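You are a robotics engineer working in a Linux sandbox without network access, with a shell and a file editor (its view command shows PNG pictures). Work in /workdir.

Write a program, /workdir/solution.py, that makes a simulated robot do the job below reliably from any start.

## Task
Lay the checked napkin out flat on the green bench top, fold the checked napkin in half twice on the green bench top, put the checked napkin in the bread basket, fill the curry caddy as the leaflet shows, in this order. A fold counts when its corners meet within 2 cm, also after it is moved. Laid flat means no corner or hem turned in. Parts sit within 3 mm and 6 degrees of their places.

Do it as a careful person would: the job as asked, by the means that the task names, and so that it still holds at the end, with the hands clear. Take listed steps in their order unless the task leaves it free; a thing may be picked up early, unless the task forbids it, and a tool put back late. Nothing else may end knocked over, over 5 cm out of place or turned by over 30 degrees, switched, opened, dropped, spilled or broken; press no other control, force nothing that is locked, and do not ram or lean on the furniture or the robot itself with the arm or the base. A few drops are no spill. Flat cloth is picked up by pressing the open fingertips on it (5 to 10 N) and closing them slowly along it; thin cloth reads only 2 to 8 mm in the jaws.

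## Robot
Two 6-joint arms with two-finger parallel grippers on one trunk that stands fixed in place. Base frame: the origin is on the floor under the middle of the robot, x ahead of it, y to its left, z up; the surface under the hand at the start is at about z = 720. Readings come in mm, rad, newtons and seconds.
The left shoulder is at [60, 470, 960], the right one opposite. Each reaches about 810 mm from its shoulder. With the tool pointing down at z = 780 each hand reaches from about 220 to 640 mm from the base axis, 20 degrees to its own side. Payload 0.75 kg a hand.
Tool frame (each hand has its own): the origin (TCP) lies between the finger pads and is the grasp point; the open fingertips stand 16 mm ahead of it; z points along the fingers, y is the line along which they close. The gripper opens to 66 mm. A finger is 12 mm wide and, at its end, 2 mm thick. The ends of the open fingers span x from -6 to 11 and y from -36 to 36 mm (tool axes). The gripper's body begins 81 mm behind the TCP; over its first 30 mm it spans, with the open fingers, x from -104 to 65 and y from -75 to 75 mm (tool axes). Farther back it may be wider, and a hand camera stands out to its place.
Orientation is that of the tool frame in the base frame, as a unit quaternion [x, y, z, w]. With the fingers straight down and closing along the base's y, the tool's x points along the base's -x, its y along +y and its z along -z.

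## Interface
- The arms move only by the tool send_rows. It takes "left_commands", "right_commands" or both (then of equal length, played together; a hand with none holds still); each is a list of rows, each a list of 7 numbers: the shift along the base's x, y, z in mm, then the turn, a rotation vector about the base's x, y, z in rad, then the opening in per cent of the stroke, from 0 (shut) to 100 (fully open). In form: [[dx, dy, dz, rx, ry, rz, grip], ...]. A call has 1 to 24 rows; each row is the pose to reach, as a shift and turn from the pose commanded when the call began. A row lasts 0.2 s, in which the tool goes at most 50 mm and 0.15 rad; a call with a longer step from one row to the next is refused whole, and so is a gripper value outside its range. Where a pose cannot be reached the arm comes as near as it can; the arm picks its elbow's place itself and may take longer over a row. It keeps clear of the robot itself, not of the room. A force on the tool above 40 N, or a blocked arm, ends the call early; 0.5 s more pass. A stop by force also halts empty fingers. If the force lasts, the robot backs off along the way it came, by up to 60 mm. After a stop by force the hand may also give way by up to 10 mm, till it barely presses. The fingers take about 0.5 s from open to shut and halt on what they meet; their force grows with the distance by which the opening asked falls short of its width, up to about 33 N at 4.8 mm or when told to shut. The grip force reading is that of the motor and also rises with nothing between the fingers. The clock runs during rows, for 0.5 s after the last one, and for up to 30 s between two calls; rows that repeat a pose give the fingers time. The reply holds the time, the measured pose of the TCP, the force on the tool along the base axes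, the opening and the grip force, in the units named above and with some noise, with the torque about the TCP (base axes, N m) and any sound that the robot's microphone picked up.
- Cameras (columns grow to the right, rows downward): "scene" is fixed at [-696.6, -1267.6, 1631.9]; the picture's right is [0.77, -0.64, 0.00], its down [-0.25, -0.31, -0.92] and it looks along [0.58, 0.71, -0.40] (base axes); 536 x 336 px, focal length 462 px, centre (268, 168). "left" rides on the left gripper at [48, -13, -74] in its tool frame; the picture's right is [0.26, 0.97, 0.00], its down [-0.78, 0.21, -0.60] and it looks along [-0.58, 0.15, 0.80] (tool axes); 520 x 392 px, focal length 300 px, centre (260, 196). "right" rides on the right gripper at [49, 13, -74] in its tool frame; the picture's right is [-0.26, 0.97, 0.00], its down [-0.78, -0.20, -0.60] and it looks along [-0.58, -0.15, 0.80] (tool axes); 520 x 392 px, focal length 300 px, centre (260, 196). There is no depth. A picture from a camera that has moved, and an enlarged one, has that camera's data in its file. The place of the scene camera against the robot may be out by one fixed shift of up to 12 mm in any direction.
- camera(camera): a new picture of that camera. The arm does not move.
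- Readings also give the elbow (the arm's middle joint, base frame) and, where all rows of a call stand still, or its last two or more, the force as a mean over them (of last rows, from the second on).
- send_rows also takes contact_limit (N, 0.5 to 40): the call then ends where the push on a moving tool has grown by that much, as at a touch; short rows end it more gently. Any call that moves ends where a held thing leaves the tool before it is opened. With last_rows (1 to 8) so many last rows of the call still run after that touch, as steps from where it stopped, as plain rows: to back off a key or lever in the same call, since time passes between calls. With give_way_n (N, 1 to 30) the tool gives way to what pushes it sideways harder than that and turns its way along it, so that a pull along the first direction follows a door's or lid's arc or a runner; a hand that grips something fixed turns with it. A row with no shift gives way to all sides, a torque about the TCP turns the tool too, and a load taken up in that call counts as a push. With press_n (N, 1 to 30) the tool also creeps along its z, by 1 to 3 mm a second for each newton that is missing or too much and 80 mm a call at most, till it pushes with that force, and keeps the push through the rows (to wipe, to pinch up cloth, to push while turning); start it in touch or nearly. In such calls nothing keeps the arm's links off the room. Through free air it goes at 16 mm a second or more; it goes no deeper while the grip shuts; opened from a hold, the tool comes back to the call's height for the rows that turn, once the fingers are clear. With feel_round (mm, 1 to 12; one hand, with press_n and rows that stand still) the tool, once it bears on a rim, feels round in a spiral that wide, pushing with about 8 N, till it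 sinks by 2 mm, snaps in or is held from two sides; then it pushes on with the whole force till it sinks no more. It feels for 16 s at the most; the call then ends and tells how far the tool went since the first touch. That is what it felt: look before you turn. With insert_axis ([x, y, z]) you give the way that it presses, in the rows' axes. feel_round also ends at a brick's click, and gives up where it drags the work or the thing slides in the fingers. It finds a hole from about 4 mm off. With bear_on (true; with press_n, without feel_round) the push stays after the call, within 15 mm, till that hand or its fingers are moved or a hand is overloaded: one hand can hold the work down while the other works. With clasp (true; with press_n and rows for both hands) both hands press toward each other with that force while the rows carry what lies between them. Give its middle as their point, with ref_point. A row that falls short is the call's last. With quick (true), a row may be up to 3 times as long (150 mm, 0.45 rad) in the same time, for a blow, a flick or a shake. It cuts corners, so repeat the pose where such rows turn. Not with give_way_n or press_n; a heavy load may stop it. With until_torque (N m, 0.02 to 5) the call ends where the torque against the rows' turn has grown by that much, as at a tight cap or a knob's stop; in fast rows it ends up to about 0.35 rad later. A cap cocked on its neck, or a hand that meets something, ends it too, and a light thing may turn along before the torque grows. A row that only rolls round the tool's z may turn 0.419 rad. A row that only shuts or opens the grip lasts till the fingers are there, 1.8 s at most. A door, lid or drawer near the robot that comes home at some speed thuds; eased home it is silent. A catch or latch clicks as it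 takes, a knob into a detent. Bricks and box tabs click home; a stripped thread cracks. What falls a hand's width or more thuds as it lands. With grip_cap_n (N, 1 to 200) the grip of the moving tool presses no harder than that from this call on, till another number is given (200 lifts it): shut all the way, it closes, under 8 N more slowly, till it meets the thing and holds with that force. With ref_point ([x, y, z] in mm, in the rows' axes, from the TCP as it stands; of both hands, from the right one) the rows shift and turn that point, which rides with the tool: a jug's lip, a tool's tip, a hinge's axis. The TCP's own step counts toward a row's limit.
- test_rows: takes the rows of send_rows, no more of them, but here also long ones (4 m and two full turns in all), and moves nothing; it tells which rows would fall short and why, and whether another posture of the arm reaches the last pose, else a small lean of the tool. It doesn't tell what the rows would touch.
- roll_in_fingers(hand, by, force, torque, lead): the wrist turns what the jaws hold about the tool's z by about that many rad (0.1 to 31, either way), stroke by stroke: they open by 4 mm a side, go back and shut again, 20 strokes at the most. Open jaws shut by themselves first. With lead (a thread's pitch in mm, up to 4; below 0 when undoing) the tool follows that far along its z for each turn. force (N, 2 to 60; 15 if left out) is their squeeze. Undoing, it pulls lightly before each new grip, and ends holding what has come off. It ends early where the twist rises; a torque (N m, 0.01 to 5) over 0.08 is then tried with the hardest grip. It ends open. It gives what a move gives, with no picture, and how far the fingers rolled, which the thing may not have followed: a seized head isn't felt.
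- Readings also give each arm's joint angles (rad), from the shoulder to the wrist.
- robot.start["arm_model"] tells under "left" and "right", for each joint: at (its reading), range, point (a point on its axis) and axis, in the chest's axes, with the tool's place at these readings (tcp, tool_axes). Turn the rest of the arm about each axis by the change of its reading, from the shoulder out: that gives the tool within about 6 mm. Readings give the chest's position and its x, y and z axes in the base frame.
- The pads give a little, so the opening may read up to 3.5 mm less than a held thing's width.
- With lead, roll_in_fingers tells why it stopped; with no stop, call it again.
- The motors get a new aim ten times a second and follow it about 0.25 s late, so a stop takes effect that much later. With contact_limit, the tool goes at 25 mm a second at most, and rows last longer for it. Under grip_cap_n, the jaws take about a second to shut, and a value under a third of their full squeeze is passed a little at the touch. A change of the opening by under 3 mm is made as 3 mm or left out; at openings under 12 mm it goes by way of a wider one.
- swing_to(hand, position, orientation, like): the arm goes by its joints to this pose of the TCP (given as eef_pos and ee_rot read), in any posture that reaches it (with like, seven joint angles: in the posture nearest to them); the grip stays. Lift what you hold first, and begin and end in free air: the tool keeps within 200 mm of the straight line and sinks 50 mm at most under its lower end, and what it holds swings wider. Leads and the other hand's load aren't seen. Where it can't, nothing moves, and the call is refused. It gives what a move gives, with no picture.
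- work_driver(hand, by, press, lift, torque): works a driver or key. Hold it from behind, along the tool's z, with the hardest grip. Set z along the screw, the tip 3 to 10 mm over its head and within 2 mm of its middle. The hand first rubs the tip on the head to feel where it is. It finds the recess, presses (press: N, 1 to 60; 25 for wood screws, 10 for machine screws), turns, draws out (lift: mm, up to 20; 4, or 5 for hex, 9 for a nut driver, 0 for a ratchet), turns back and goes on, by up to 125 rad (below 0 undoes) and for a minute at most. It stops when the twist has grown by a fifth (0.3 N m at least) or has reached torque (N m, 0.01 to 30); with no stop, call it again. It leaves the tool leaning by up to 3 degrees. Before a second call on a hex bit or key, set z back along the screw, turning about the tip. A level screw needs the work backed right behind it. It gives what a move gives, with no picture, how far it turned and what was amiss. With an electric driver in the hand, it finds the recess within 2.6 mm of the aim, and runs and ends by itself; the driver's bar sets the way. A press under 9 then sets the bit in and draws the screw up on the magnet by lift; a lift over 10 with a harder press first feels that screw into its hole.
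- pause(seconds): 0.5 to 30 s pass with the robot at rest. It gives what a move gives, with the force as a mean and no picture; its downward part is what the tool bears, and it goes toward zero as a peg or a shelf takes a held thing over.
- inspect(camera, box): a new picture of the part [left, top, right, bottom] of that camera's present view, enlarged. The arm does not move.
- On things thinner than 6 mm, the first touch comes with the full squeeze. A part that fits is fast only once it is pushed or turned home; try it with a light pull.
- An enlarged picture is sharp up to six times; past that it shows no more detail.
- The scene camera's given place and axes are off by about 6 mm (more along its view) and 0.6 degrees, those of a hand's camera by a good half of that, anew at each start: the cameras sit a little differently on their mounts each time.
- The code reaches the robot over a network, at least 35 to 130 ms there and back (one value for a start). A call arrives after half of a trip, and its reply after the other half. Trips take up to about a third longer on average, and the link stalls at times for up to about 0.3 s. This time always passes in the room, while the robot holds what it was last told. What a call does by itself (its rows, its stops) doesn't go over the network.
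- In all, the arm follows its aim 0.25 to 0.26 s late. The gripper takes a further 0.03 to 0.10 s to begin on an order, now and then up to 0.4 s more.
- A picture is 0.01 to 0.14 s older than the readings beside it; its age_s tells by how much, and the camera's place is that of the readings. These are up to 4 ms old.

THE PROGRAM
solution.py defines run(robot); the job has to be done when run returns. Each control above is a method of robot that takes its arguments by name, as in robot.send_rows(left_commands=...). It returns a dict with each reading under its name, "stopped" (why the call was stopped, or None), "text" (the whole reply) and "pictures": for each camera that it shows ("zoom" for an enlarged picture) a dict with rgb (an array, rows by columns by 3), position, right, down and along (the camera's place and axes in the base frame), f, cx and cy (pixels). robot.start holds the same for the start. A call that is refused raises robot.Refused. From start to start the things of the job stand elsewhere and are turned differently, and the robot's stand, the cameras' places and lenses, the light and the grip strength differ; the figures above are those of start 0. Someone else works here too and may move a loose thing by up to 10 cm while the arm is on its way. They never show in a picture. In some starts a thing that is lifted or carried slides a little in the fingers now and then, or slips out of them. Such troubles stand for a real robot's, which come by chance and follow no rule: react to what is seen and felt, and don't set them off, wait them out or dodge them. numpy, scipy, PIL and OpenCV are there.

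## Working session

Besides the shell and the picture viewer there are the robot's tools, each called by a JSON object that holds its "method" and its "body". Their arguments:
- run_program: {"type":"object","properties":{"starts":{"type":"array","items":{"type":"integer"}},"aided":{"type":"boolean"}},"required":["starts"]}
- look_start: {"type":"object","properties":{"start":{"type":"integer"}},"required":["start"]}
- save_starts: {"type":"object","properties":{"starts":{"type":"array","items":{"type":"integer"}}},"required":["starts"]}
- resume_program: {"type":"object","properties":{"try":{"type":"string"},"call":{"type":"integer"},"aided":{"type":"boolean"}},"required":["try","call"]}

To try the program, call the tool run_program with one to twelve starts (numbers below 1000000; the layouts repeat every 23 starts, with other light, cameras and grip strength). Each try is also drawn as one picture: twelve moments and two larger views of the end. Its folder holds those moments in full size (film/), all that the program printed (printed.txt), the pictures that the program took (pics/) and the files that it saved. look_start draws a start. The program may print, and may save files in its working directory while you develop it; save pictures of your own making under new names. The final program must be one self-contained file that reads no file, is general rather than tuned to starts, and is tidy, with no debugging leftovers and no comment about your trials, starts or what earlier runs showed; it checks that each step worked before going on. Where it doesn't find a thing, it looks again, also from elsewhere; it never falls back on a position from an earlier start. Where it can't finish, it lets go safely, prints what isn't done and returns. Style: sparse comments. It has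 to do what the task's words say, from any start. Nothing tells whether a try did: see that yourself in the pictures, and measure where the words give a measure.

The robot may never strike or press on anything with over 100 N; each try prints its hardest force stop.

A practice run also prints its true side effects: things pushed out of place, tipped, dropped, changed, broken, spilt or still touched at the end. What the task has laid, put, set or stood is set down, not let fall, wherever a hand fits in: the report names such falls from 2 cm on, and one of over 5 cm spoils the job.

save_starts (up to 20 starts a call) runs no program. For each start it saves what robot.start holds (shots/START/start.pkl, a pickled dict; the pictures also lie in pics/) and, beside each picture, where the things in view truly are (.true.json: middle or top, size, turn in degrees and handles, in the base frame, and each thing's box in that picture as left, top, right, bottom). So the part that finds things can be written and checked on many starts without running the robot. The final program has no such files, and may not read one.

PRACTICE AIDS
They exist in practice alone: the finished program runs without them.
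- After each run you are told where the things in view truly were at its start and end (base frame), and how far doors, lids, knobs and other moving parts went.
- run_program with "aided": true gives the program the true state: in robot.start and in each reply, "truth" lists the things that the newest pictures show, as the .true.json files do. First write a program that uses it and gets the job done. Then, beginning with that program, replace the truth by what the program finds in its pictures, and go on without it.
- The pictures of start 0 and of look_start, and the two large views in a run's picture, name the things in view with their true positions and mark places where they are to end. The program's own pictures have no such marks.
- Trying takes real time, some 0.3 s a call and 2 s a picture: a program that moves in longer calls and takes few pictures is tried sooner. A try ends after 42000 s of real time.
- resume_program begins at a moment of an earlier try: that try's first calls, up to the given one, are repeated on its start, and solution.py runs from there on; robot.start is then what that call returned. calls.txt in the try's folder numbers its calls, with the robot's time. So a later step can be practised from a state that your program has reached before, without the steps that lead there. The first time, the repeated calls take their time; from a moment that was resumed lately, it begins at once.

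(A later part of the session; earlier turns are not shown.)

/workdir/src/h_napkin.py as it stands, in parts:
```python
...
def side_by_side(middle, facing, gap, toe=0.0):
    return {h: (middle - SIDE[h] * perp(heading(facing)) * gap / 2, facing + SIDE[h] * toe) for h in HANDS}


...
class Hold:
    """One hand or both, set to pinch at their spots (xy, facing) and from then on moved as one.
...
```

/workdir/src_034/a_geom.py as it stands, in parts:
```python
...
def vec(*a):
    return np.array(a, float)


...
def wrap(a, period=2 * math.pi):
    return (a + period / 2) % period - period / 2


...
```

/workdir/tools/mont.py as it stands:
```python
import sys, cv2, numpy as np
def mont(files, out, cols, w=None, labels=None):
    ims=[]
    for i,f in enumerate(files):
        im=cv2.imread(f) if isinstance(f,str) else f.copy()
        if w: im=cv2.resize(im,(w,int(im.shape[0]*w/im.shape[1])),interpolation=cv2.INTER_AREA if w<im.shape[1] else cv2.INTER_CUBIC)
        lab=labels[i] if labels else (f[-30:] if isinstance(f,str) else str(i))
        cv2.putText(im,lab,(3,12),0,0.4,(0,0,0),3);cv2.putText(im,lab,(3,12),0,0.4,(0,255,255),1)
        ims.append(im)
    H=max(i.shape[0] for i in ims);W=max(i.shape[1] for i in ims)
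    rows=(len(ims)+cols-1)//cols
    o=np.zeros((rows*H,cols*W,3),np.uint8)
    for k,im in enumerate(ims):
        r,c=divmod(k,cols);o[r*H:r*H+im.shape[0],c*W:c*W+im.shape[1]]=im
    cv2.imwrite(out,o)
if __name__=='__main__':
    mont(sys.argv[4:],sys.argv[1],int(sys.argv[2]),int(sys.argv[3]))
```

```bash
cd /workdir; cat exp/trace.py exp/t11.py exp/t12.py exp/t13.py exp/t14.py; cat tools/mock.py
```

```text
import sys, os, pickle, time
START = int(os.getcwd().split('start')[-1].split('_')[0]) if 'start' in os.getcwd() else -1
class Tee:
    def __init__(s): s.f=open('log.txt','w')
    def write(s,x): s.f.write(x); s.f.flush()
    def flush(s): pass
np.set_printoptions(precision=1,suppress=True,linewidth=250)
STACK=[]
class Spy:
    def __init__(s,robot): s.r=robot; s.start=robot.start; s.Refused=robot.Refused; s.log=[]; s.n=0; s.tag=''; s.truth=robot.start.get('truth'); s.t=robot.start.get('time_s',0); s.T={}; s.fmax=0; s.times=[]; s.t0=time.time()
    def __getattr__(s,name):
        def call(**k):
            if s.t>G.get('limit',1e9): G['limit']=1e9; raise TimeUp
            t0=time.time(); r=getattr(s.r,name)(**k); s.n+=1; s.last=r
            s.times.append((s.n,name,'.'.join(STACK[-2:]),r.get('time_s',s.t)-s.t,time.time()-t0)); s.t=r.get('time_s',s.t)
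            if r.get('truth'): s.truth=r['truth']; s.T.update({t['name']:t for t in s.truth})
            for p in (r.get('pictures') or {}).values():
                p=dict(p); rgb=p.pop('rgb'); p['jpg']=cv2.imencode('.png',np.asarray(rgb,np.uint8))[1]
                p.update(cam=k.get('camera'),truth=r.get('truth'),tag=s.tag or '.'.join(STACK[-2:]),n=s.n,t=s.t); s.log.append(p)
            if name=='send_rows':
                extra=[l[:260] for l in r['text'].split('\n') if l and not l.startswith(('time_s','left_','right_','chest','left joints','right joints','stops so far','head pan'))]
                if extra: print('   ! call',s.n,'t=%.1f'%s.t,'.'.join(STACK[-2:]),extra)
            return r
        return call
G={}
def brief(x):
    if isinstance(x,Cloth): return 'Cloth(%.2f)'%x.area
    if isinstance(x,dict): return '{'+' '.join(f'{brief(k)}:{brief(v)}' for k,v in x.items())+'}'
    if isinstance(x,(tuple,list)): return '('+' '.join(map(brief,x))+')'
    if isinstance(x,(float,np.floating)): return '%.2f'%x
    if isinstance(x,np.ndarray): return str(x) if x.size<5 else 'M'
    return str(x) if isinstance(x,(str,int,bool,np.bool_,type(None))) else '_'
def traced(cls,name,after=None,quiet=False):
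    f=getattr(cls,name)
    def w(self,*a,**k):
        spy=G['spy']; STACK.append(name); n0=spy.n; r='EXC'
        try: r=f(self,*a,**k); return r
        finally:
            if not quiet: print(' '*len(STACK)+f'{name} #{n0}-{spy.n} t={spy.t:.0f}',brief(a)[:150],'->',brief(r)[:200])
            if after: after(self,a,r)
            STACK.pop()
    setattr(cls,name,w)
def napkin_truth(tag=''):
    for t in G['spy'].truth or []:
        if 'own_corners' in t:
            C=np.array(t['own_corners'],float); d=lambda i,j:int(norm(C[i]-C[j]))
            print('NAP',tag,'#%d'%G['spy'].n,(C-vec(0,0,720)).astype(int).tolist(),t['lies_open'],'top',t['top_z']-720,'sides',[d(i,i-3) for i in range(4)],'diag',d(0,2),d(1,3))
def scene(tag,c=None,r=260):
    spy=G['spy']; old,spy.tag=spy.tag,tag
    if 'scene' not in G: G['scene']=spy.start.get('pictures',{}).get('scene') or spy.camera(camera='scene')['pictures']['scene']
    p=G['scene']; X=(vec(400,30,860) if c is None else c)-p['position']; z=X@p['along']; u=p['cx']+p['f']*(X@p['right'])/z; v=p['cy']+p['f']*(X@p['down'])/z; k=p['f']*r/z
    spy.inspect(camera='scene',box=[int(x) for x in (max(0,u-k*1.33),max(0,v-k),min(536,u+k*1.33),min(336,v+k))]); spy.tag=old; napkin_truth(tag)
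def snap(tag,hands=HANDS):
    spy=G['spy']; old,spy.tag=spy.tag,tag
    for h in hands: spy.camera(camera=h)
    spy.tag=old
def show(tag,hands=HANDS):
    g=G['rig']; print('   ',tag,*[f"{h[0]} {g.pose(h)[0]-vec(0,0,720)} F{np.array(g.read.get(h+'_mean force',g.read[h+'_force']))} o{g.opening(h)}" for h in hands])
def part_truth(key):
    for n,t in G['spy'].T.items():
        w=n.split()
        if (w[-1],w[0])==tuple(key): return np.r_[t['centre'][:2],t['centre'][2]-720]
def save_state():
    g=G['rig']; pickle.dump(dict(x={h:g.arms[h].x for h in HANDS},bench=dict(G['bench'].__dict__,cloth=None) if 'bench' in G else None,extra=G.get('extra')),open('state.pkl','wb'))
def load_state(rig,path):
    S=pickle.load(open(path,'rb')); b=Bench.__new__(Bench); b.__dict__=S['bench']
    for h in HANDS: rig.arms[h].x=S['x'][h]
    G['bench']=b; G['extra']=S.get('extra'); return b
def run(robot):
    sys.stdout=Tee(); G['spy']=Spy(robot); G['rig']=rig=Rig(G['spy'])
    try: body(rig)
    except Exception:
        import traceback; traceback.print_exc(file=sys.stdout); print('EXCEPTION',file=sys.stderr)
    save_state(); pickle.dump(G['spy'].log,open('log.pkl','wb')); pickle.dump(G['spy'].times,open('times.pkl','wb')); print('END t=%.0f real %.0f'%(G['spy'].t,time.time()-G['spy'].t0))
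traced(Parts,'spot',lambda s,a,r:None if r is None or isinstance(r,str) or part_truth(a[0]) is None else print('      vs truth',r-vec(0,0,720)-part_truth(a[0])))
for n in ('search','pick','move_aside','seat','aim','sits','park','find_caddy','set_down'): traced(Parts,n)
for n in ('find','slide'): traced(Basket,n)
traced(Napkin,'look',lambda s,a,r:(napkin_truth('look'),None if isinstance(r,str) else print('     seen',r.corners().round().astype(int).tolist(),'box',np.linalg.norm(r.sides(),axis=1),'lengths',r.lengths(),'bite %.1f'%r.bite(),'D',spread_of())))
for n in ('pull','make_room','spread','first_fold','second_fold','stow','drop'): traced(Napkin,n)
traced(Hold,'pinch',lambda s,a,r:(print('     spots',brief(s.spots),'leans',brief(s.leans),'floor',brief(s.floor)),show('up',s.hands),snap('up',s.hands),napkin_truth('up')),quiet=True)
traced(Hold,'stretch',lambda s,a,r:(print('     gap %.0f'%s.gap),scene('hang')),quiet=True)
traced(Rig,'press',lambda s,a,r:show('touch',a[0]),quiet=True)
class TimeUp(Exception): pass
def caddy_truth():
    for n,t in G['spy'].T.items():
        if n.endswith('caddy'): return {c:np.array(t['centre'][:2])+(k-1)*72*heading(math.radians(t['yaw'])) for k,c in enumerate(COLOURS)}
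traced(Cloth,'weave_shift')
def true_corners():
    return np.array([t['own_corners'] for t in G['spy'].truth if 'own_corners' in t][0],float)[:,:2]
def true3():
    return np.array([t['own_corners'] for t in G['spy'].truth if 'own_corners' in t][0],float)
def true_open():
    return [t['lies_open'] for t in G['spy'].truth if 'own_corners' in t][0]
def spread_of():
    C=true3(); return sorted(int(norm(C[i]-C[j])) for i in range(4) for j in range(i))
def after(tag,pic=False,hands=False):
    def f(s,a,r):
        if hands: show(tag,getattr(s,'hands',HANDS))
        if pic: scene(tag,vec(400,20,750),190)
        else: snap(tag,['right']); napkin_truth(tag)
    return f
traced(Hold,'fling',after('flung',hands=True),quiet=True)
traced(Hold,'topple',after('toppled',True),quiet=True)
traced(Hold,'slide',lambda s,a,r:(print('     leans',brief(s.leans)),show('slid')),quiet=True)
traced(Napkin,'near_corners',lambda s,a,r:(show('nc'),napkin_truth('nc')))
for n in ('lay_lower_half','lay_upper_half','smooth'): traced(Napkin,n)
MOCK='mock' in os.getcwd()
def near_good():
    C=true3(); i=np.argsort(C[:,0])[:2]; d=C[i[0]]-C[i[1]]; return 321<norm(d)<340 and abs(d[0])<120
_press=Rig.press
def press(self,hands,force):
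    if force==8: scene('preslide',vec(370,20,750),190)
    _press(self,hands,force)
Rig.press=press
traced(Hold,'slide',lambda s,a,r:scene('slid',vec(390,40,750),190),quiet=True)
def near_hold(cloth):
    facing = wrap(cloth.turn(), math.pi / 2)
    corners = sorted(cloth.corners(), key=lambda c: c @ heading(facing))
    return Hold(G['rig'], side_by_side(np.mean(corners[:2], 0) + HEM_INSET * heading(facing), facing, WIDE))
def body(rig):
    G['bench']=bench=survey(rig); spy=G['spy']; print('survey t=%.0f'%spy.t,len(bench.parts),bench.front,bench.work,bench.basket); save_state()
    parts=Parts(rig,bench); basket=Basket(rig,bench); nap=Napkin(rig,bench,parts,basket)
    G['limit']=480
    cloth=nap.look(); basket.make_room(nap.work,cloth); cloth=nap.make_room(cloth); save_state()
    flat=False
    for turn in range(14):
        try:
            print('STATE flat',cloth.is_flat(),'open',true_open(),'near',near_good())
            flat|=cloth.is_flat()
            if near_good() and true_open()>.8 and (spy.t>265 or flat and spy.t>205 or MOCK):
                if nap.in_the_way(cloth): cloth=nap.make_room(cloth)
                print('BASE1',spy.n); nap.first_fold(cloth); cloth=nap.look()
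                if spread_of()[1]>40 and not MOCK: continue
                print('BASE2',spy.n); nap.second_fold(cloth); cloth=nap.look()
                if cloth.area>.36: continue
                print('BASE3',spy.n); rig.home(['left']); nap.stow(cloth); basket.find(); napkin_truth('end'); print('FINAL',spread_of())
                scene('end',above(bench.basket[:2],20),170)
                rig.swing({'right':viewpoint('right',bench.basket[:2],300)}); snap('basket',['right'])
                return
            if flat and near_good() and not nap.in_the_way(cloth):
                hold=near_hold(cloth); hold.pinch(cloth); nap.spread(hold,-1)
            else: nap.unfold(cloth,turn)
        except Slipped: print('SLIPPED'); nap.drop()
        cloth=nap.look()
V=dict(press=14,bias=0.018,taut=3,strokes=((0,55),),slide=True,land=((135,72,-.45),(96,32,-.55),(75,15,-.55),(56,8,-.5)))
def mom(tag):
    g=G['rig']; print('   ',tag,*[f"{h[0]} {g.pose(h)[0]-vec(0,0,720)} Fz {g.read[h+'_force'][2]} My {g.read[h+'_moment'][1]} pitch {math.degrees(math.asin(g.pose(h)[1][0,2])):.1f}" for h in HANDS])
def land(hold,hem,facing):
    rig=G['rig']; ahead=heading(facing)
    hold.gap+=V['taut']
    hold.carry(*[(hem + d * ahead, z, facing, tilt) for d, z, tilt in V['land']], step=18)
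    hold.carry((hem+50*ahead,4,facing,-V['bias']),step=18)
    snap('level',['right']); mom('level'); napkin_truth('level')
def release(hold,facing):
    rig=G['rig']; ahead=-heading(facing)
    for k,(a,b) in enumerate(V['strokes']):
        if k and a!=V['strokes'][k-1][1]:
            rig.lift(HANDS,14)
            tips={h:rig.pose(h)[0][:2]-ahead*(rig.grip[h]-a)/2 for h in HANDS}
            rig.move({h:[(*hold.pose(h,tips[h],facing,z,hold.leans[h],-V['bias']),a) for z in (12,5)] for h in HANDS})
            snap('second'); mom('second')
        if not k or a!=V['strokes'][k-1][1]: rig.press(HANDS,V['press']); mom('pressed')
        rig.send({h:[[*(ahead*((w-a)/2+2)),0,0,0,0,w*100/STROKE] for w in np.arange(max(a+7,13),b+1,7.)] for h in HANDS})
        mom('opened'); snap('opened',['right']); napkin_truth('opened')
    if V['slide']:
        now={h:rig.pose(h) for h in HANDS}; middle,f,gap=between(*[now[h][0][:2] for h in HANDS])
        goal=side_by_side(HALF_PLACE[:2]-(NAPKIN/4-36)*heading(HALF_PLACE[2]),HALF_PLACE[2],gap)
        start=side_by_side(middle,f,gap); gm=HALF_PLACE[:2]-(NAPKIN/4-36)*heading(HALF_PLACE[2])
        rows={h:[] for h in HANDS}
        for t in np.arange(1,11)/10:
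            at=side_by_side(middle+(gm-middle)*t,f+(HALF_PLACE[2]-f)*t,gap+4*t)
            for h in HANDS: rows[h].append([*(at[h][0]-start[h][0]),0,0,0,(HALF_PLACE[2]-f)*t,rig.grip[h]*100/STROKE])
        rig.send(rows); mom('slid'); snap('slid',['right']); napkin_truth('slid')
def pull(anchor,start,end,hard=18,soft=6):
    rig=G['rig']; hands=sorted(HANDS,key=lambda h:SIDE[h]*(anchor[1]-start[1]))
    a,p=hands; spots={a:anchor,p:start}
    for turned in ((),['left'],['right']):
        hold=Hold(rig,side_by_side(*between(spots['left'],spots['right'])),turned)
        if hold.leans: break
    print('leans',hold.leans,turned)
    hold.approach(opening=0)
    rig.press([a],hard); rig.press([p],soft); mom('anchored'); snap('anchored'); napkin_truth('anchored')
    n=math.ceil(norm(end-start)/9)
    rig.send({p:[[*((end-start)*k/n),0,0,0,0,0] for k in range(1,n+1)]},press_n=soft,**DOWN)
    mom('pulled'); snap('pulled'); napkin_truth('pulled')
    rig.lift(HANDS,95)
def body(rig):
    spy=G['spy']
    bench=load_state(rig,'/workdir/runs/035_start8/state.pkl')
    parts=Parts(rig,bench); basket=Basket(rig,bench); nap=Napkin(rig,bench,parts,basket)
    hold=Hold.__new__(Hold); hold.__dict__=dict(G['extra']['hold'],rig=rig); hem=G['extra']['hem']; rig.grip={h:0 for h in HANDS}
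    land(hold,*hem); release(hold,hem[1]); rig.lift(HANDS,95); print('BASE',spy.n)
    cloth=nap.look(); print('BASE',spy.n)
    f=HALF_PLACE[2]+wrap(cloth.turn()-HALF_PLACE[2],math.pi/2); c=cloth.corners().mean(0); u=heading(f); c=c-u*cloth.reach(c,-u)
    pull(c+152*u,c+50*u,c-2*u); nap.look()
def pairs(tag):
    C=true3(); i=min(((0,1),(2,3)),((0,3),(1,2)),key=lambda q:sum(norm(C[a]-C[b]) for a,b in q))
    print('PAIRS',tag,*[f'{(C[a]-vec(0,0,720)).astype(int)} d{(C[b]-C[a]).astype(int)} {norm(C[a]-C[b]):.0f} |' for a,b in i])
def peek(tag,pic=False):
    if pic: scene(tag,vec(420,20,760),200)
    else: snap(tag,['right'])
    pairs(tag)
def body(rig):
    spy=G['spy']
    bench=load_state(rig,'/workdir/runs/031_start8/state.pkl')
    parts=Parts(rig,bench); basket=Basket(rig,bench); nap=Napkin(rig,bench,parts,basket)
    cloth=nap.look()
    facing = wrap(cloth.turn(), math.pi / 2); start=cloth.corners().mean(0)
    hold = Hold(rig, side_by_side(start, facing, WIDE))
    hold.pinch(cloth)
    end=vec(505,20); u=vec(1,0)
    hold.carry((start,110,facing),(start,190,facing),step=30)
    hold.stretch((start,190,facing),300); pairs('hang'); print('BASE',spy.n)
    G['extra']=dict(hold={k:v for k,v in hold.__dict__.items() if k!='rig'}); save_state()
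    for k in range(4):
        if k: hold.carry((end-30*u,110),(end-31*u,189),step=36)
        hold.fling(end,0.,1,FOLD_FLING); pairs('flung')
        if k%2==0:
            hold.carry(*[(end-u*d,z,0,t) for d,z,t in ((45,42,-.3),(20,26,-.35),(0,12,-.4))],step=20); peek('low',True)
        hold.carry(*[(end-u*d,z,0,t) for d,z,t in ((70,100,0),(45,68,.2),(22,36,.3),(0,12,.3))],step=18); peek('relow',True)
def corners_now():
    C=true3(); c=C[:,:2].mean(0)
    return np.array([min(C,key=lambda p:norm(p[:2]-c-165*vec(a,b))) for b in (1,-1) for a in (-1,1)])
def body(rig):
    spy=G['spy']
    bench=load_state(rig,'/workdir/runs/031_start8/state.pkl')
    parts=Parts(rig,bench); basket=Basket(rig,bench); nap=Napkin(rig,bench,parts,basket)
    cloth=nap.look()
    facing = wrap(cloth.turn(), math.pi / 2); start=cloth.corners().mean(0)
    hold = Hold(rig, side_by_side(start, facing, WIDE)); u=heading(facing)
    def at(h,xy,z,w): return (*hold.pose(h,xy,facing,z,hold.leans[h]),w)
    rig.swing({h:at(h,hold.spots[h][0],110,60) for h in HANDS})
    for k,(mode,off) in enumerate((('up',0),('up',4),('old',0),('up',-4),('old',-4),('up',0),('old',4),('up',0))):
        rig.move({h:[at(h,hold.spots[h][0],z,60) for z in ((60,35) if not k else (35,))] for h in HANDS})
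        spy.tag='aim%d'%k
        spots={h:hold.spots[h][0]+cloth.weave_shift(rig.look(h),hold.spots[h][0],facing)+off*u for h in HANDS}; A=corners_now(); spy.tag=''
        rig.move({h:[at(h,spots[h],z,60) for z in (26,17,8,4)] for h in HANDS})
        rig.press(HANDS,12); t0={h:rig.pose(h)[0] for h in HANDS}; M=[rig.read[h+'_moment'][1] for h in HANDS]
        if mode=='old':
            rig.send({h:[[0,0,0,0,0,0,w*100/STROKE] for w in (48.5,37,25.5,14,0)] for h in HANDS},grip_cap_n=200)
            snap('shut%d'%k); S=corners_now(); t1={h:rig.pose(h)[0] for h in HANDS}; rig.lift(HANDS,36)
        else:
            rig.send({h:[[*(vec(0,0,z,0,0,0)-rig.braced[h]*t),w*100/STROKE] for w,t,z in ((49,0,0),(38,0,0),(27,0,0),(27,0.6,0),(27,1,5),(27,1,11),(14,1,11),(0,1,11))] for h in HANDS},grip_cap_n=200)
            snap('shut%d'%k); S=corners_now(); t1={h:rig.pose(h)[0] for h in HANDS}
            rig.send({h:[[0,0,z,0,0,0,0] for z in (12,25)] for h in HANDS})
        snap('up%d'%k); B=corners_now()
        print('CYCLE',k,mode,off,'My',M,'jaws',[rig.opening(h) for h in HANDS])
        for i,h in enumerate(HANDS):
            t=rig.pose(h)[0]; n,f=2*i,2*i+1
            print(f'   CY {h[0]} side {A[f,0]-A[n,0]:.0f} aim {t0[h][0]-(A[n,0]+A[f,0])/2:.1f} lat {abs(t0[h][1]-(A[n,1]+A[f,1])/2):.0f} | shut rise {t1[h][2]-t0[h][2]:.1f} dx {t1[h][0]-t0[h][0]:.1f} near {S[n,0]-A[n,0]:.0f} far {A[f,0]-S[f,0]:.0f} | up z {t[2]-720:.0f} dx {t[0]-t0[h][0]:.1f} near {B[n,0]-A[n,0]:.0f} far {A[f,0]-B[f,0]:.0f} mismatch {(t[0]-B[n,0])-(B[f,0]-t[0]):.0f}')
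        rig.move({h:[at(h,spots[h],z,0) for z in (16,4)] for h in HANDS},step=20)
        rig.press(HANDS,10)
        rig.send({h:[[0,0,0,0,0,0,w*100/STROKE] for w in (14,27,40,53,66)] for h in HANDS})
        rig.lift(HANDS,48)
# dry run of solution.py against a kinematic stand-in (catches crashes, refusals, unreachable rows)
import sys,os,runpy,copy
sys.path.insert(0,'/workdir/tools')
from dev import *
S=int(sys.argv[1]); d=f'/tmp/mock_start{S}'; os.makedirs(d,exist_ok=True); os.chdir(d)
L=pickle.load(open(f'/workdir/runs/006_start{S}/log.pkl','rb')); cal=pickle.load(open('/workdir/cal006.pkl','rb'))[S]
arms={h:Arm(h) for h in HANDS}
for h in HANDS: arms[h].x=cal[h]
srcs=[(View(arms[p['cam']],p),p) for p in L if p['cam']!='scene' and p['f']<301]
class Robot:
    class Refused(Exception): pass
    def __init__(s):
        s.start=pickle.load(open(f'/workdir/shots/{S}/start.pkl','rb'))
        s.truth=copy.deepcopy(L[-1]['truth']); T={}
        for p in L:
            for t in p['truth'] or []: T[t['name']]=copy.deepcopy(t)
        s.truth=list(T.values()); s.start['truth']=s.truth
        s.cmd={h:(np.array(s.start[h+'_eef_pos'],float),tool(0)) for h in HANDS}; s.g={h:66. for h in HANDS}; s.t=0; s.shut=0; s.cap=0; s.w=46
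        if os.environ.get('FLAT'):
            for t in s.truth:
                if 'own_corners' in t: t['own_corners']=[[590,-128,721],[269,-121,721],[270,207,721],[584,189,721]]
    def reply(s,text=''):
        r=dict(time_s=s.t,stopped=None,text=text,truth=s.truth,pictures={})
        for h in HANDS:
            r.update({h+'_eef_pos':list(s.cmd[h][0]),h+'_ee_rot':list(Rotation.from_matrix(s.cmd[h][1]).as_quat()),h+'_force':[0,0,0],h+'_mean force':[0,0,0],h+'_moment':[0,0,0],h+'_opening':max(s.width(h),s.g[h]),h+'_grasp_force':33.})
        return r
    def width(s,h): return 2. if not s.cap or s.cap>100 else 8. if h=='right' else s.w
    def send_rows(s,**k):
        s.cap=k.get('grip_cap_n',s.cap)
        if k.get('grip_cap_n')==30: s.w=46. if s.g['left']>50 else 13.
        for h in HANDS:
            rows=k.get(h+'_commands')
            if rows is None: continue
            R=np.array(rows,float); assert 1<=len(R)<=24 and R.shape[1]==7 and np.isfinite(R).all()
            D=np.diff(np.vstack([np.zeros(6),R[:,:6]]),axis=0); m=3 if k.get('quick') else 1
            assert np.linalg.norm(D[:,:3],axis=1).max()<=50*m and np.linalg.norm(D[:,3:],axis=1).max()<=.15*m+.002 and R[:,6].min()>=0 and R[:,6].max()<=100,R
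            p0,r0=s.cmd[h]
            for row in R:
                p,r=p0+row[:3],rot(row[3:6])@r0
                q=ik(h,p,r)
                if (q<LOW+.02).any() or (q>HIGH-.02).any() or q[2]<.33 or q[4]<.2: print('MOCK near limit',h,p,ik(h,p,r),NS['STACK'][-2:],[f.name for f in __import__('traceback').extract_stack()[-9:-4]],file=sys.stderr)
            if k.get('press_n'): p=p.copy(); p[2]=736
            s.cmd[h]=p,r; s.g[h]=R[-1,6]*.66; n=len(R)
        s.t+=n*.2+.5
        return s.reply()
    def pause(s,seconds): s.t+=seconds; return s.reply()
    def camera(s,camera): return s.inspect(camera,None)
    def inspect(s,camera,box):
        if camera=='scene': return dict(pictures={'scene':s.start['pictures']['scene']},truth=s.truth,stopped=None,text='')
        h=camera; p,r=s.cmd[h]; m=arms[h].mount; c=r@m[1]
        z=1 if box is None else 520/(box[2]-box[0]); b=box or [0,0]
        pic=dict(position=p+r@m[0],right=c[:,0],down=c[:,1],along=c[:,2],f=300.2*z,cx=(260-b[0])*z,cy=(196-b[1])*z,rgb=np.zeros((392,520,3),np.uint8))
        v=View(arms[h],pic); uv=np.dstack(np.meshgrid(np.arange(520.),np.arange(392.))); xy=v.onto(uv,8)
        w,q=min(srcs,key=lambda a:norm(a[0].p-v.p)+600*norm(a[0].r[:,2]-v.r[:,2]) if norm(a[0].p-v.p)<30 else 1000+norm(a[0].onto(vec(260,150))-xy[150,260])-a[0].p[2]*.7+900)
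        pic['rgb']=np.asarray(q['rgb']) if norm(w.p-v.p)<25 and box is None else sample(np.asarray(q['rgb']),w.pixels(xy,8)).astype(np.uint8)
        return dict(pictures={h if box is None else 'zoom':pic},truth=s.truth,stopped=None,text='')
r=Robot(); NS={}; exec(compile(open('/workdir/solution.py').read(),'solution.py','exec'),NS)
def tolerant(cls,name):
    f=getattr(NS[cls],name)
    def w(*a,**k):
        try: return f(*a,**k)
        except NS['Failed'] as e: print('MOCK ignores',e)
    setattr(NS[cls],name,w)
for c in (('Basket','slide'),('Parts','seat'),('Parts','move_aside'))[:3]: tolerant(*c)
ST=dict(rect=(vec(425,35),0.02,(330,330)) if os.environ.get('FLAT') else None)
if os.environ.get('HALF'): ST['rect']=(HALF_PLACE[:2],HALF_PLACE[2],(165,330))
def setrect(c,t,size):
    ST['rect']=(c,t,size); a,b=heading(t)*size[0]/2,perp(heading(t))*size[1]/2
    for q in r.truth:
        if 'own_corners' in q: q['own_corners']=[[*p,721] for p in (c+a-b,c-a-b,c-a+b,c+a+b)]; q['lies_open']=size[0]*size[1]/330**2
class Fake:
    def __init__(s):
        g=np.dstack(np.meshgrid(np.arange(0,900.),np.arange(-600,700.))); c,t,size=ST['rect']; u=(g-c)@rz(t)[:2,:2]+np.array(size)/2
        s.m=((u>0)&(u<size)).all(2); s.a=s.m*(.2+.45*(((u-5)%35.4)<17.7).sum(2)); s.free=np.ones(s.m.shape)
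    def pixels(s,xy,h=0): return np.asarray(xy)-(0,-600)
    def onto(s,uv,h=0): return uv+(0,-600)
    def mask(s,k): return s.m
_ci=NS['Cloth'].__init__
NS['Cloth'].__init__=lambda s,views,*a,**k:_ci(s,[Fake()] if ST['rect'] else views,*a,**k)
def hook(cls,name,f):
    g=getattr(NS[cls],name)
    def w(s,*a,**k):
        out=g(s,*a,**k); f(s,*a); return out
    setattr(NS[cls],name,w)
hook('Hold','lay_edge',lambda s,end,way:setrect(end-vec(way*100,0),0.02,(330,330)))
hook('Napkin','swing_out',lambda s,*a:setrect(vec(283+82,s.work[1]),0.03,(165,330)))
hook('Hold','slide',lambda s,*a:setrect(HALF_PLACE[:2],HALF_PLACE[2],(165,330)))
hook('Napkin','second_fold',lambda s,*a:setrect(QUARTER_PLACE[:2]-61*heading(QUARTER_PLACE[2]),QUARTER_PLACE[2],(165,165)))
hook('Napkin','stow',lambda s,*a:setrect(s.bench.basket[:2],0,(165,165)))
_sl=NS['Basket'].slide
def sl(s,goal,*a,**k): _sl(s,goal,*a,**k); s.bench.basket=goal
NS['Basket'].slide=sl
NS['run'](r); print('mock time',r.t,file=sys.stderr)
```

```bash
cd /workdir; cat tools/dev.py tools/ov.py tools/big.py tools/sh.py
```

```text
import sys,pickle,glob,os,time,json
sys.path.insert(0,'/workdir/tools')
from mont import mont
for _f in sorted(glob.glob('/workdir/src/[a-z]_*.py')): exec(compile(open(_f).read(),_f,'exec'))
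np.set_printoptions(precision=2,suppress=True,linewidth=200)
def truth_parts(truth):
    o={}
    for t in truth:
        n=t['name'].split()
        if n[-1] in('pot','lid'): o[n[-1],n[0]]=np.array(t['centre'][:2])
        if t['name']=='bread basket': o['basket']=np.r_[t['centre'][:2],math.radians(t['yaw'])]
        if n[-1]=='caddy':
            for k,c in enumerate(COLOURS): o['ring',c]=np.array(t['centre'][:2])+(k-1)*72*heading(math.radians(t['yaw']))
    return o
def bgr(p): return np.asarray(p['rgb'])[...,::-1].astype(np.uint8).copy()

def load(path):
    L=pickle.load(open(path,'rb'))
    for p in L:
        if 'jpg' in p: p['rgb']=cv2.imdecode(p.pop('jpg'),1)
    return L
def run_state(d):
    S=load(d+'/state.pkl'); arms={h:Arm(h) for h in HANDS}
    for h in HANDS: arms[h].x=S['x'][h]
    b=Bench.__new__(Bench); b.__dict__=S['bench']; return arms,b
def looks(d):
    """(Cloth, napkin truth, zoom pic, views) of every Napkin.look picture pair"""
    arms,b=run_state(d); L=load(d+'/log.pkl'); out=[]
    for p,q in zip(L,L[1:]):
        if p['cam']=='left' and p['tag'].endswith('look') and p['f']<310 and q['f']>310 and q['cam']=='left':
            w=View(arms['left'],p); z=View(arms['left'],q,w.tint); T=[t for t in q['truth'] or [] if 'own_corners' in t]
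            out.append((Cloth([z,w],b),T[0] if T else None,q,[z,w]))
    return out
# ov.py RUN 'starts' [first look index] : rectified overhead looks, one row per start (up = +x, left = +y)
import sys,re; sys.path.insert(0,'/workdir/tools')
from dev import *
W=int(os.environ.get('W',190)); R=215
def rectified(views,c,W,R=R):
    g=np.dstack(np.meshgrid(np.linspace(c[0]+R,c[0]-R,2*W),np.linspace(c[1]+R,c[1]-R,2*W),indexing='ij')); out=np.zeros((2*W,2*W,3),np.uint8)
    for v,p in views[::-1]:
        uv=v.pixels(g,2); ok=(uv[...,0]>0)&(uv[...,0]<519)&(uv[...,1]>0)&(uv[...,1]<391); out[ok]=sample(bgr(p),uv)[ok]
    return cv2.resize(out,(W,W),interpolation=cv2.INTER_AREA)
def pairs(d):
    arms,b=run_state(d); L=load(d+'/log.pkl'); out=[]; last=-9
    for p,q in zip(L,L[1:]):
        if p['cam']=='left' and p['tag'].endswith('look') and p['f']<310 and q['f']>310 and q['cam']=='left':
            if q['n']-last>4:
                w=View(arms['left'],p); z=View(arms['left'],q,w.tint); T=[t for t in q['truth'] or [] if 'own_corners' in t]
                out.append(([(z,q),(w,p)],T[0] if T else None,q['n']))
            last=q['n']
    return out
if __name__=='__main__':
  rows=[]
  for s in sys.argv[2].split(','):
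    d=glob.glob(f'/workdir/runs/{sys.argv[1]}_*start{s}')[0]; log=open(d+'/log.txt').read().split('\n'); ims=[]
    ev=[(int(re.search(r'#\d+-(\d+)',l)[1]),l.split()[0]+('+' if l.split('->')[0].strip().endswith(' 1.00)') else '-' if '-1.00)' in l else '')) for l in log if re.match(r' \w+ #',l) and not l.startswith(' look')]
    for views,T,n in pairs(d):
        if T is None or T['lies_open']<float(os.environ.get('MIN',.0)): continue
        c=vec(410,20) if not os.environ.get('CEN') else np.array(T['centre'][:2]); im=rectified(views,c,W,int(os.environ.get('R',R))); r=int(os.environ.get('R',R))
        for k in T['own_corners']: cv2.circle(im,(int((c[1]+r-k[1])/2/r*W),int((c[0]+r-k[0])/2/r*W)),2,(255,0,0),-1)
        e=[x for m,x in ev if m<n]
        cv2.putText(im,f"{s} #{n} {T['lies_open']} {e[-1][:9] if e else ''}",(2,11),0,.4,(0,255,255),1); ims.append(im)
    rows.append(ims)
  n=int(os.environ.get('N',max(map(len,rows))))
  rows=[r[i:i+n] for r in rows for i in range(0,len(r),n)]
  cv2.imwrite('/workdir/view/a.png',np.vstack([np.hstack(r+[np.zeros((W,W,3),np.uint8)]*(n-len(r))) for r in rows]))
# big.py RUN 'start:n,...' cols W R : rectified overhead looks centred on the napkin
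import sys; sys.path.insert(0,'/workdir/tools')
from ov import *
W=int(sys.argv[4]); R=int(sys.argv[5]); ims=[]; cache={}
for it in sys.argv[2].split(','):
    s,n=it.split(':'); d=glob.glob(f'/workdir/runs/{sys.argv[1]}_*start{s}')[0]
    if s not in cache: cache[s]=pairs(d)
    for views,T,m in cache[s]:
        if n=='*' or m==int(n):
            c=np.array(T['centre'][:2]); im=rectified(views,c,W,R); im=np.clip(im*(200/np.percentile(im,99)),0,255).astype(np.uint8)
            for k in T['own_corners']: cv2.circle(im,(int((c[1]+R-k[1])/2/R*W),int((c[0]+R-k[0])/2/R*W)),3,(255,0,0),-1)
            cv2.putText(im,f"{s} #{m} {T['lies_open']} c{c.astype(int)}",(2,13),0,.45,(0,255,255),1); ims.append(im)
n=int(sys.argv[3]); ims+=[np.zeros_like(ims[0])]*(-len(ims)%n)
cv2.imwrite('/workdir/view/a.png',np.vstack([np.hstack(ims[i:i+n]) for i in range(0,len(ims),n)]))
# sh.py run 'starts' 'regex on "cam tag"' cols w
import sys,re; sys.path.insert(0,'/workdir/tools')
from dev import *
ims=[];lab=[]
for s in sys.argv[2].split(','):
    d=glob.glob(f'/workdir/runs/{sys.argv[1]}_*start{s}')+glob.glob(f'/workdir/runs/{sys.argv[1]}_*start{s}_*')
    for p in load(d[0]+'/log.pkl'):
        name=f"{p['cam']} {p['tag']}"
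        if re.search(sys.argv[3],name):
            ims.append(cv2.resize(bgr(p),(520,392)) if p['cam']!='scene' else bgr(p)); lab.append(f"{s} {name} #{p['n']}")
print(len(ims)); mont(ims,'/workdir/view/a.png',int(sys.argv[4]),int(sys.argv[5]),lab)
```

```bash
cd /workdir; ls runs/034_start12; grep -il "out of place\|side effect" runs/034_start1[27]/* runs/019_start2/* 2>/dev/null; for s in 5 12 13 14 15 16 17 18 19 20 21 22; do d=runs/034_start$s; [ -d $d ] || continue; echo "== $s"; grep -E "^ spread|^ pull|^ drop|^ first_fold|^ second|NAP look|SLIPPED" $d/log.txt | sed -E 's/NAP look #[0-9]+ \[\[.*\]\] ([0-9.]+) top ([0-9.]+) sides (\[.*\]) diag.*/\1/; s/^ spread #[0-9-]+ t=([0-9]+) \(_ (-?1).*/<\2>/; s/^ (pull|drop|first_fold|second_fold).*/\1/' | tr '\n' ' '; echo; done; ls runs | grep 034
```

```text
calls.txt
film
film.png
log.pkl
log.txt
pics
printed.txt
solution.py
state.pkl
times.pkl
== 5
0.29 0.29 <-1> 0.32 <1> 0.79 <-1> SLIPPED drop 0.24 <-1> 0.28 <-1> 0.28 <-1> 0.33 <-1> 0.3 <1> 0.75 <-1> 0.89 <1> 
== 12
0.25 <-1> 0.41 <1> 0.72 <-1> 0.92 <1> 0.93 <-1> 0.94 <1> 0.98 first_fold 0.5 SLIPPED drop 0.5 SLIPPED drop 0.52 SLIPPED drop 0.52 <1> 0.25 
== 13
0.2 0.2 pull 0.22 <1> 0.3 <-1> 0.33 <1> 0.32 <-1> 0.28 <1> 0.29 <1> 0.27 SLIPPED drop 0.28 SLIPPED drop 0.26 <-1> 0.25 <-1> 
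== 14
0.29 <-1> 0.43 <1> 0.32 <-1> 0.44 <-1> 0.52 <1> 0.87 <-1> 0.78 <-1> 0.77 <-1> 0.73 <1> 0.83 first_fold 
== 15
0.3 <-1> 0.63 <1> 0.87 <-1> 0.96 <1> 0.91 <-1> 0.9 <1> 0.94 first_fold 0.97 <-1> 0.96 <-1> 
== 16
0.21 0.24 0.24 <-1> 0.41 <1> 0.39 <-1> 0.24 <1> 0.45 <-1> 0.95 first_fold 0.48 <1> 0.38 <-1> 0.47 <-1> 
== 17
0.28 0.28 <-1> 0.56 <1> 0.88 <-1> 0.82 <1> 0.56 <-1> 0.76 <1> 0.99 first_fold 0.51 second_fold 0.28 
== 18
0.3 pull 0.31 <-1> 0.42 <1> 0.7 <-1> 0.77 <1> 0.98 first_fold 0.49 <-1> 0.56 <-1> 0.56 <-1> 0.58 <-1> 0.91 first_fold 
== 19
0.27 0.27 <-1> 0.41 <1> 0.66 <-1> 0.76 <1> 0.85 <-1> 0.93 <1> 0.97 first_fold 0.48 second_fold 0.27 
== 20
0.22 0.22 <-1> SLIPPED drop 0.17 pull 0.18 pull 0.2 pull 0.2 pull 0.19 <-1> 0.37 <-1> 0.29 <-1> 0.26 <-1> 0.29 <1> 0.47 <-1> 0.88 <1> 
== 21
0.3 0.3 <-1> SLIPPED drop 0.19 pull 0.19 pull 0.18 pull 0.18 pull 0.17 pull 0.16 pull 0.16 pull 0.19 pull 0.19 pull 0.17 pull 0.17 pull 0.15 pull 0.18 <1> 0.51 
== 22
0.26 0.26 <1> 0.4 <-1> 0.68 <1> 0.89 0.89 <-1> 0.92 <1> 1.0 first_fold 0.48 <-1> 0.4 <-1> 0.24 <-1> 0.29 
034_start12
034_start13
034_start14
034_start15
034_start16
034_start17
034_start18
034_start19
034_start20
034_start21
034_start22
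034_start5
```

```bash
cd /workdir; cat > /tmp/a.py <<'E'
import sys; sys.path.insert(0,'/workdir/tools')
from dev import *
for f in (0.15,0.3,0.45,0.6):
  print('facing',f)
  for y in (20,55,90):
    row=[]
    for x in (370,390,410,430,450):
        fac=wrap(f+math.pi/2,math.pi)
        h=Hold(None,side_by_side(vec(x,y),fac,110),['left'])
        row.append('   --    ' if not h.leans else '%.2f/%.2f'%(h.leans['left'],h.leans['right']))
    print(' y',y,row)
E
python3 /tmp/a.py
```

```text
facing 0.15
 y 20 ['   --    ', '   --    ', '   --    ', '   --    ', '   --    ']
 y 55 ['0.25/0.40', '0.15/0.50', '0.05/0.55', '   --    ', '   --    ']
 y 90 ['0.30/0.35', '0.30/0.35', '0.20/0.45', '   --    ', '   --    ']
facing 0.3
 y 20 ['   --    ', '   --    ', '   --    ', '   --    ', '   --    ']
 y 55 ['0.35/0.30', '0.25/0.40', '0.10/0.55', '   --    ', '   --    ']
 y 90 ['0.30/0.35', '0.30/0.35', '0.30/0.35', '0.15/0.50', '0.05/0.55']
facing 0.45
 y 20 ['0.30/0.35', '0.15/0.50', '   --    ', '   --    ', '   --    ']
 y 55 ['0.35/0.30', '0.35/0.30', '0.25/0.40', '0.10/0.55', '   --    ']
 y 90 ['0.30/0.35', '0.30/0.35', '0.30/0.35', '0.30/0.35', '0.15/0.50']
facing 0.6
 y 20 ['0.35/0.30', '0.35/0.30', '   --    ', '   --    ', '   --    ']
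 y 55 ['0.35/0.30', '0.35/0.30', '0.35/0.30', '0.25/0.40', '   --    ']
 y 90 ['0.35/0.30', '0.30/0.35', '0.30/0.35', '0.30/0.35', '0.30/0.35']
```

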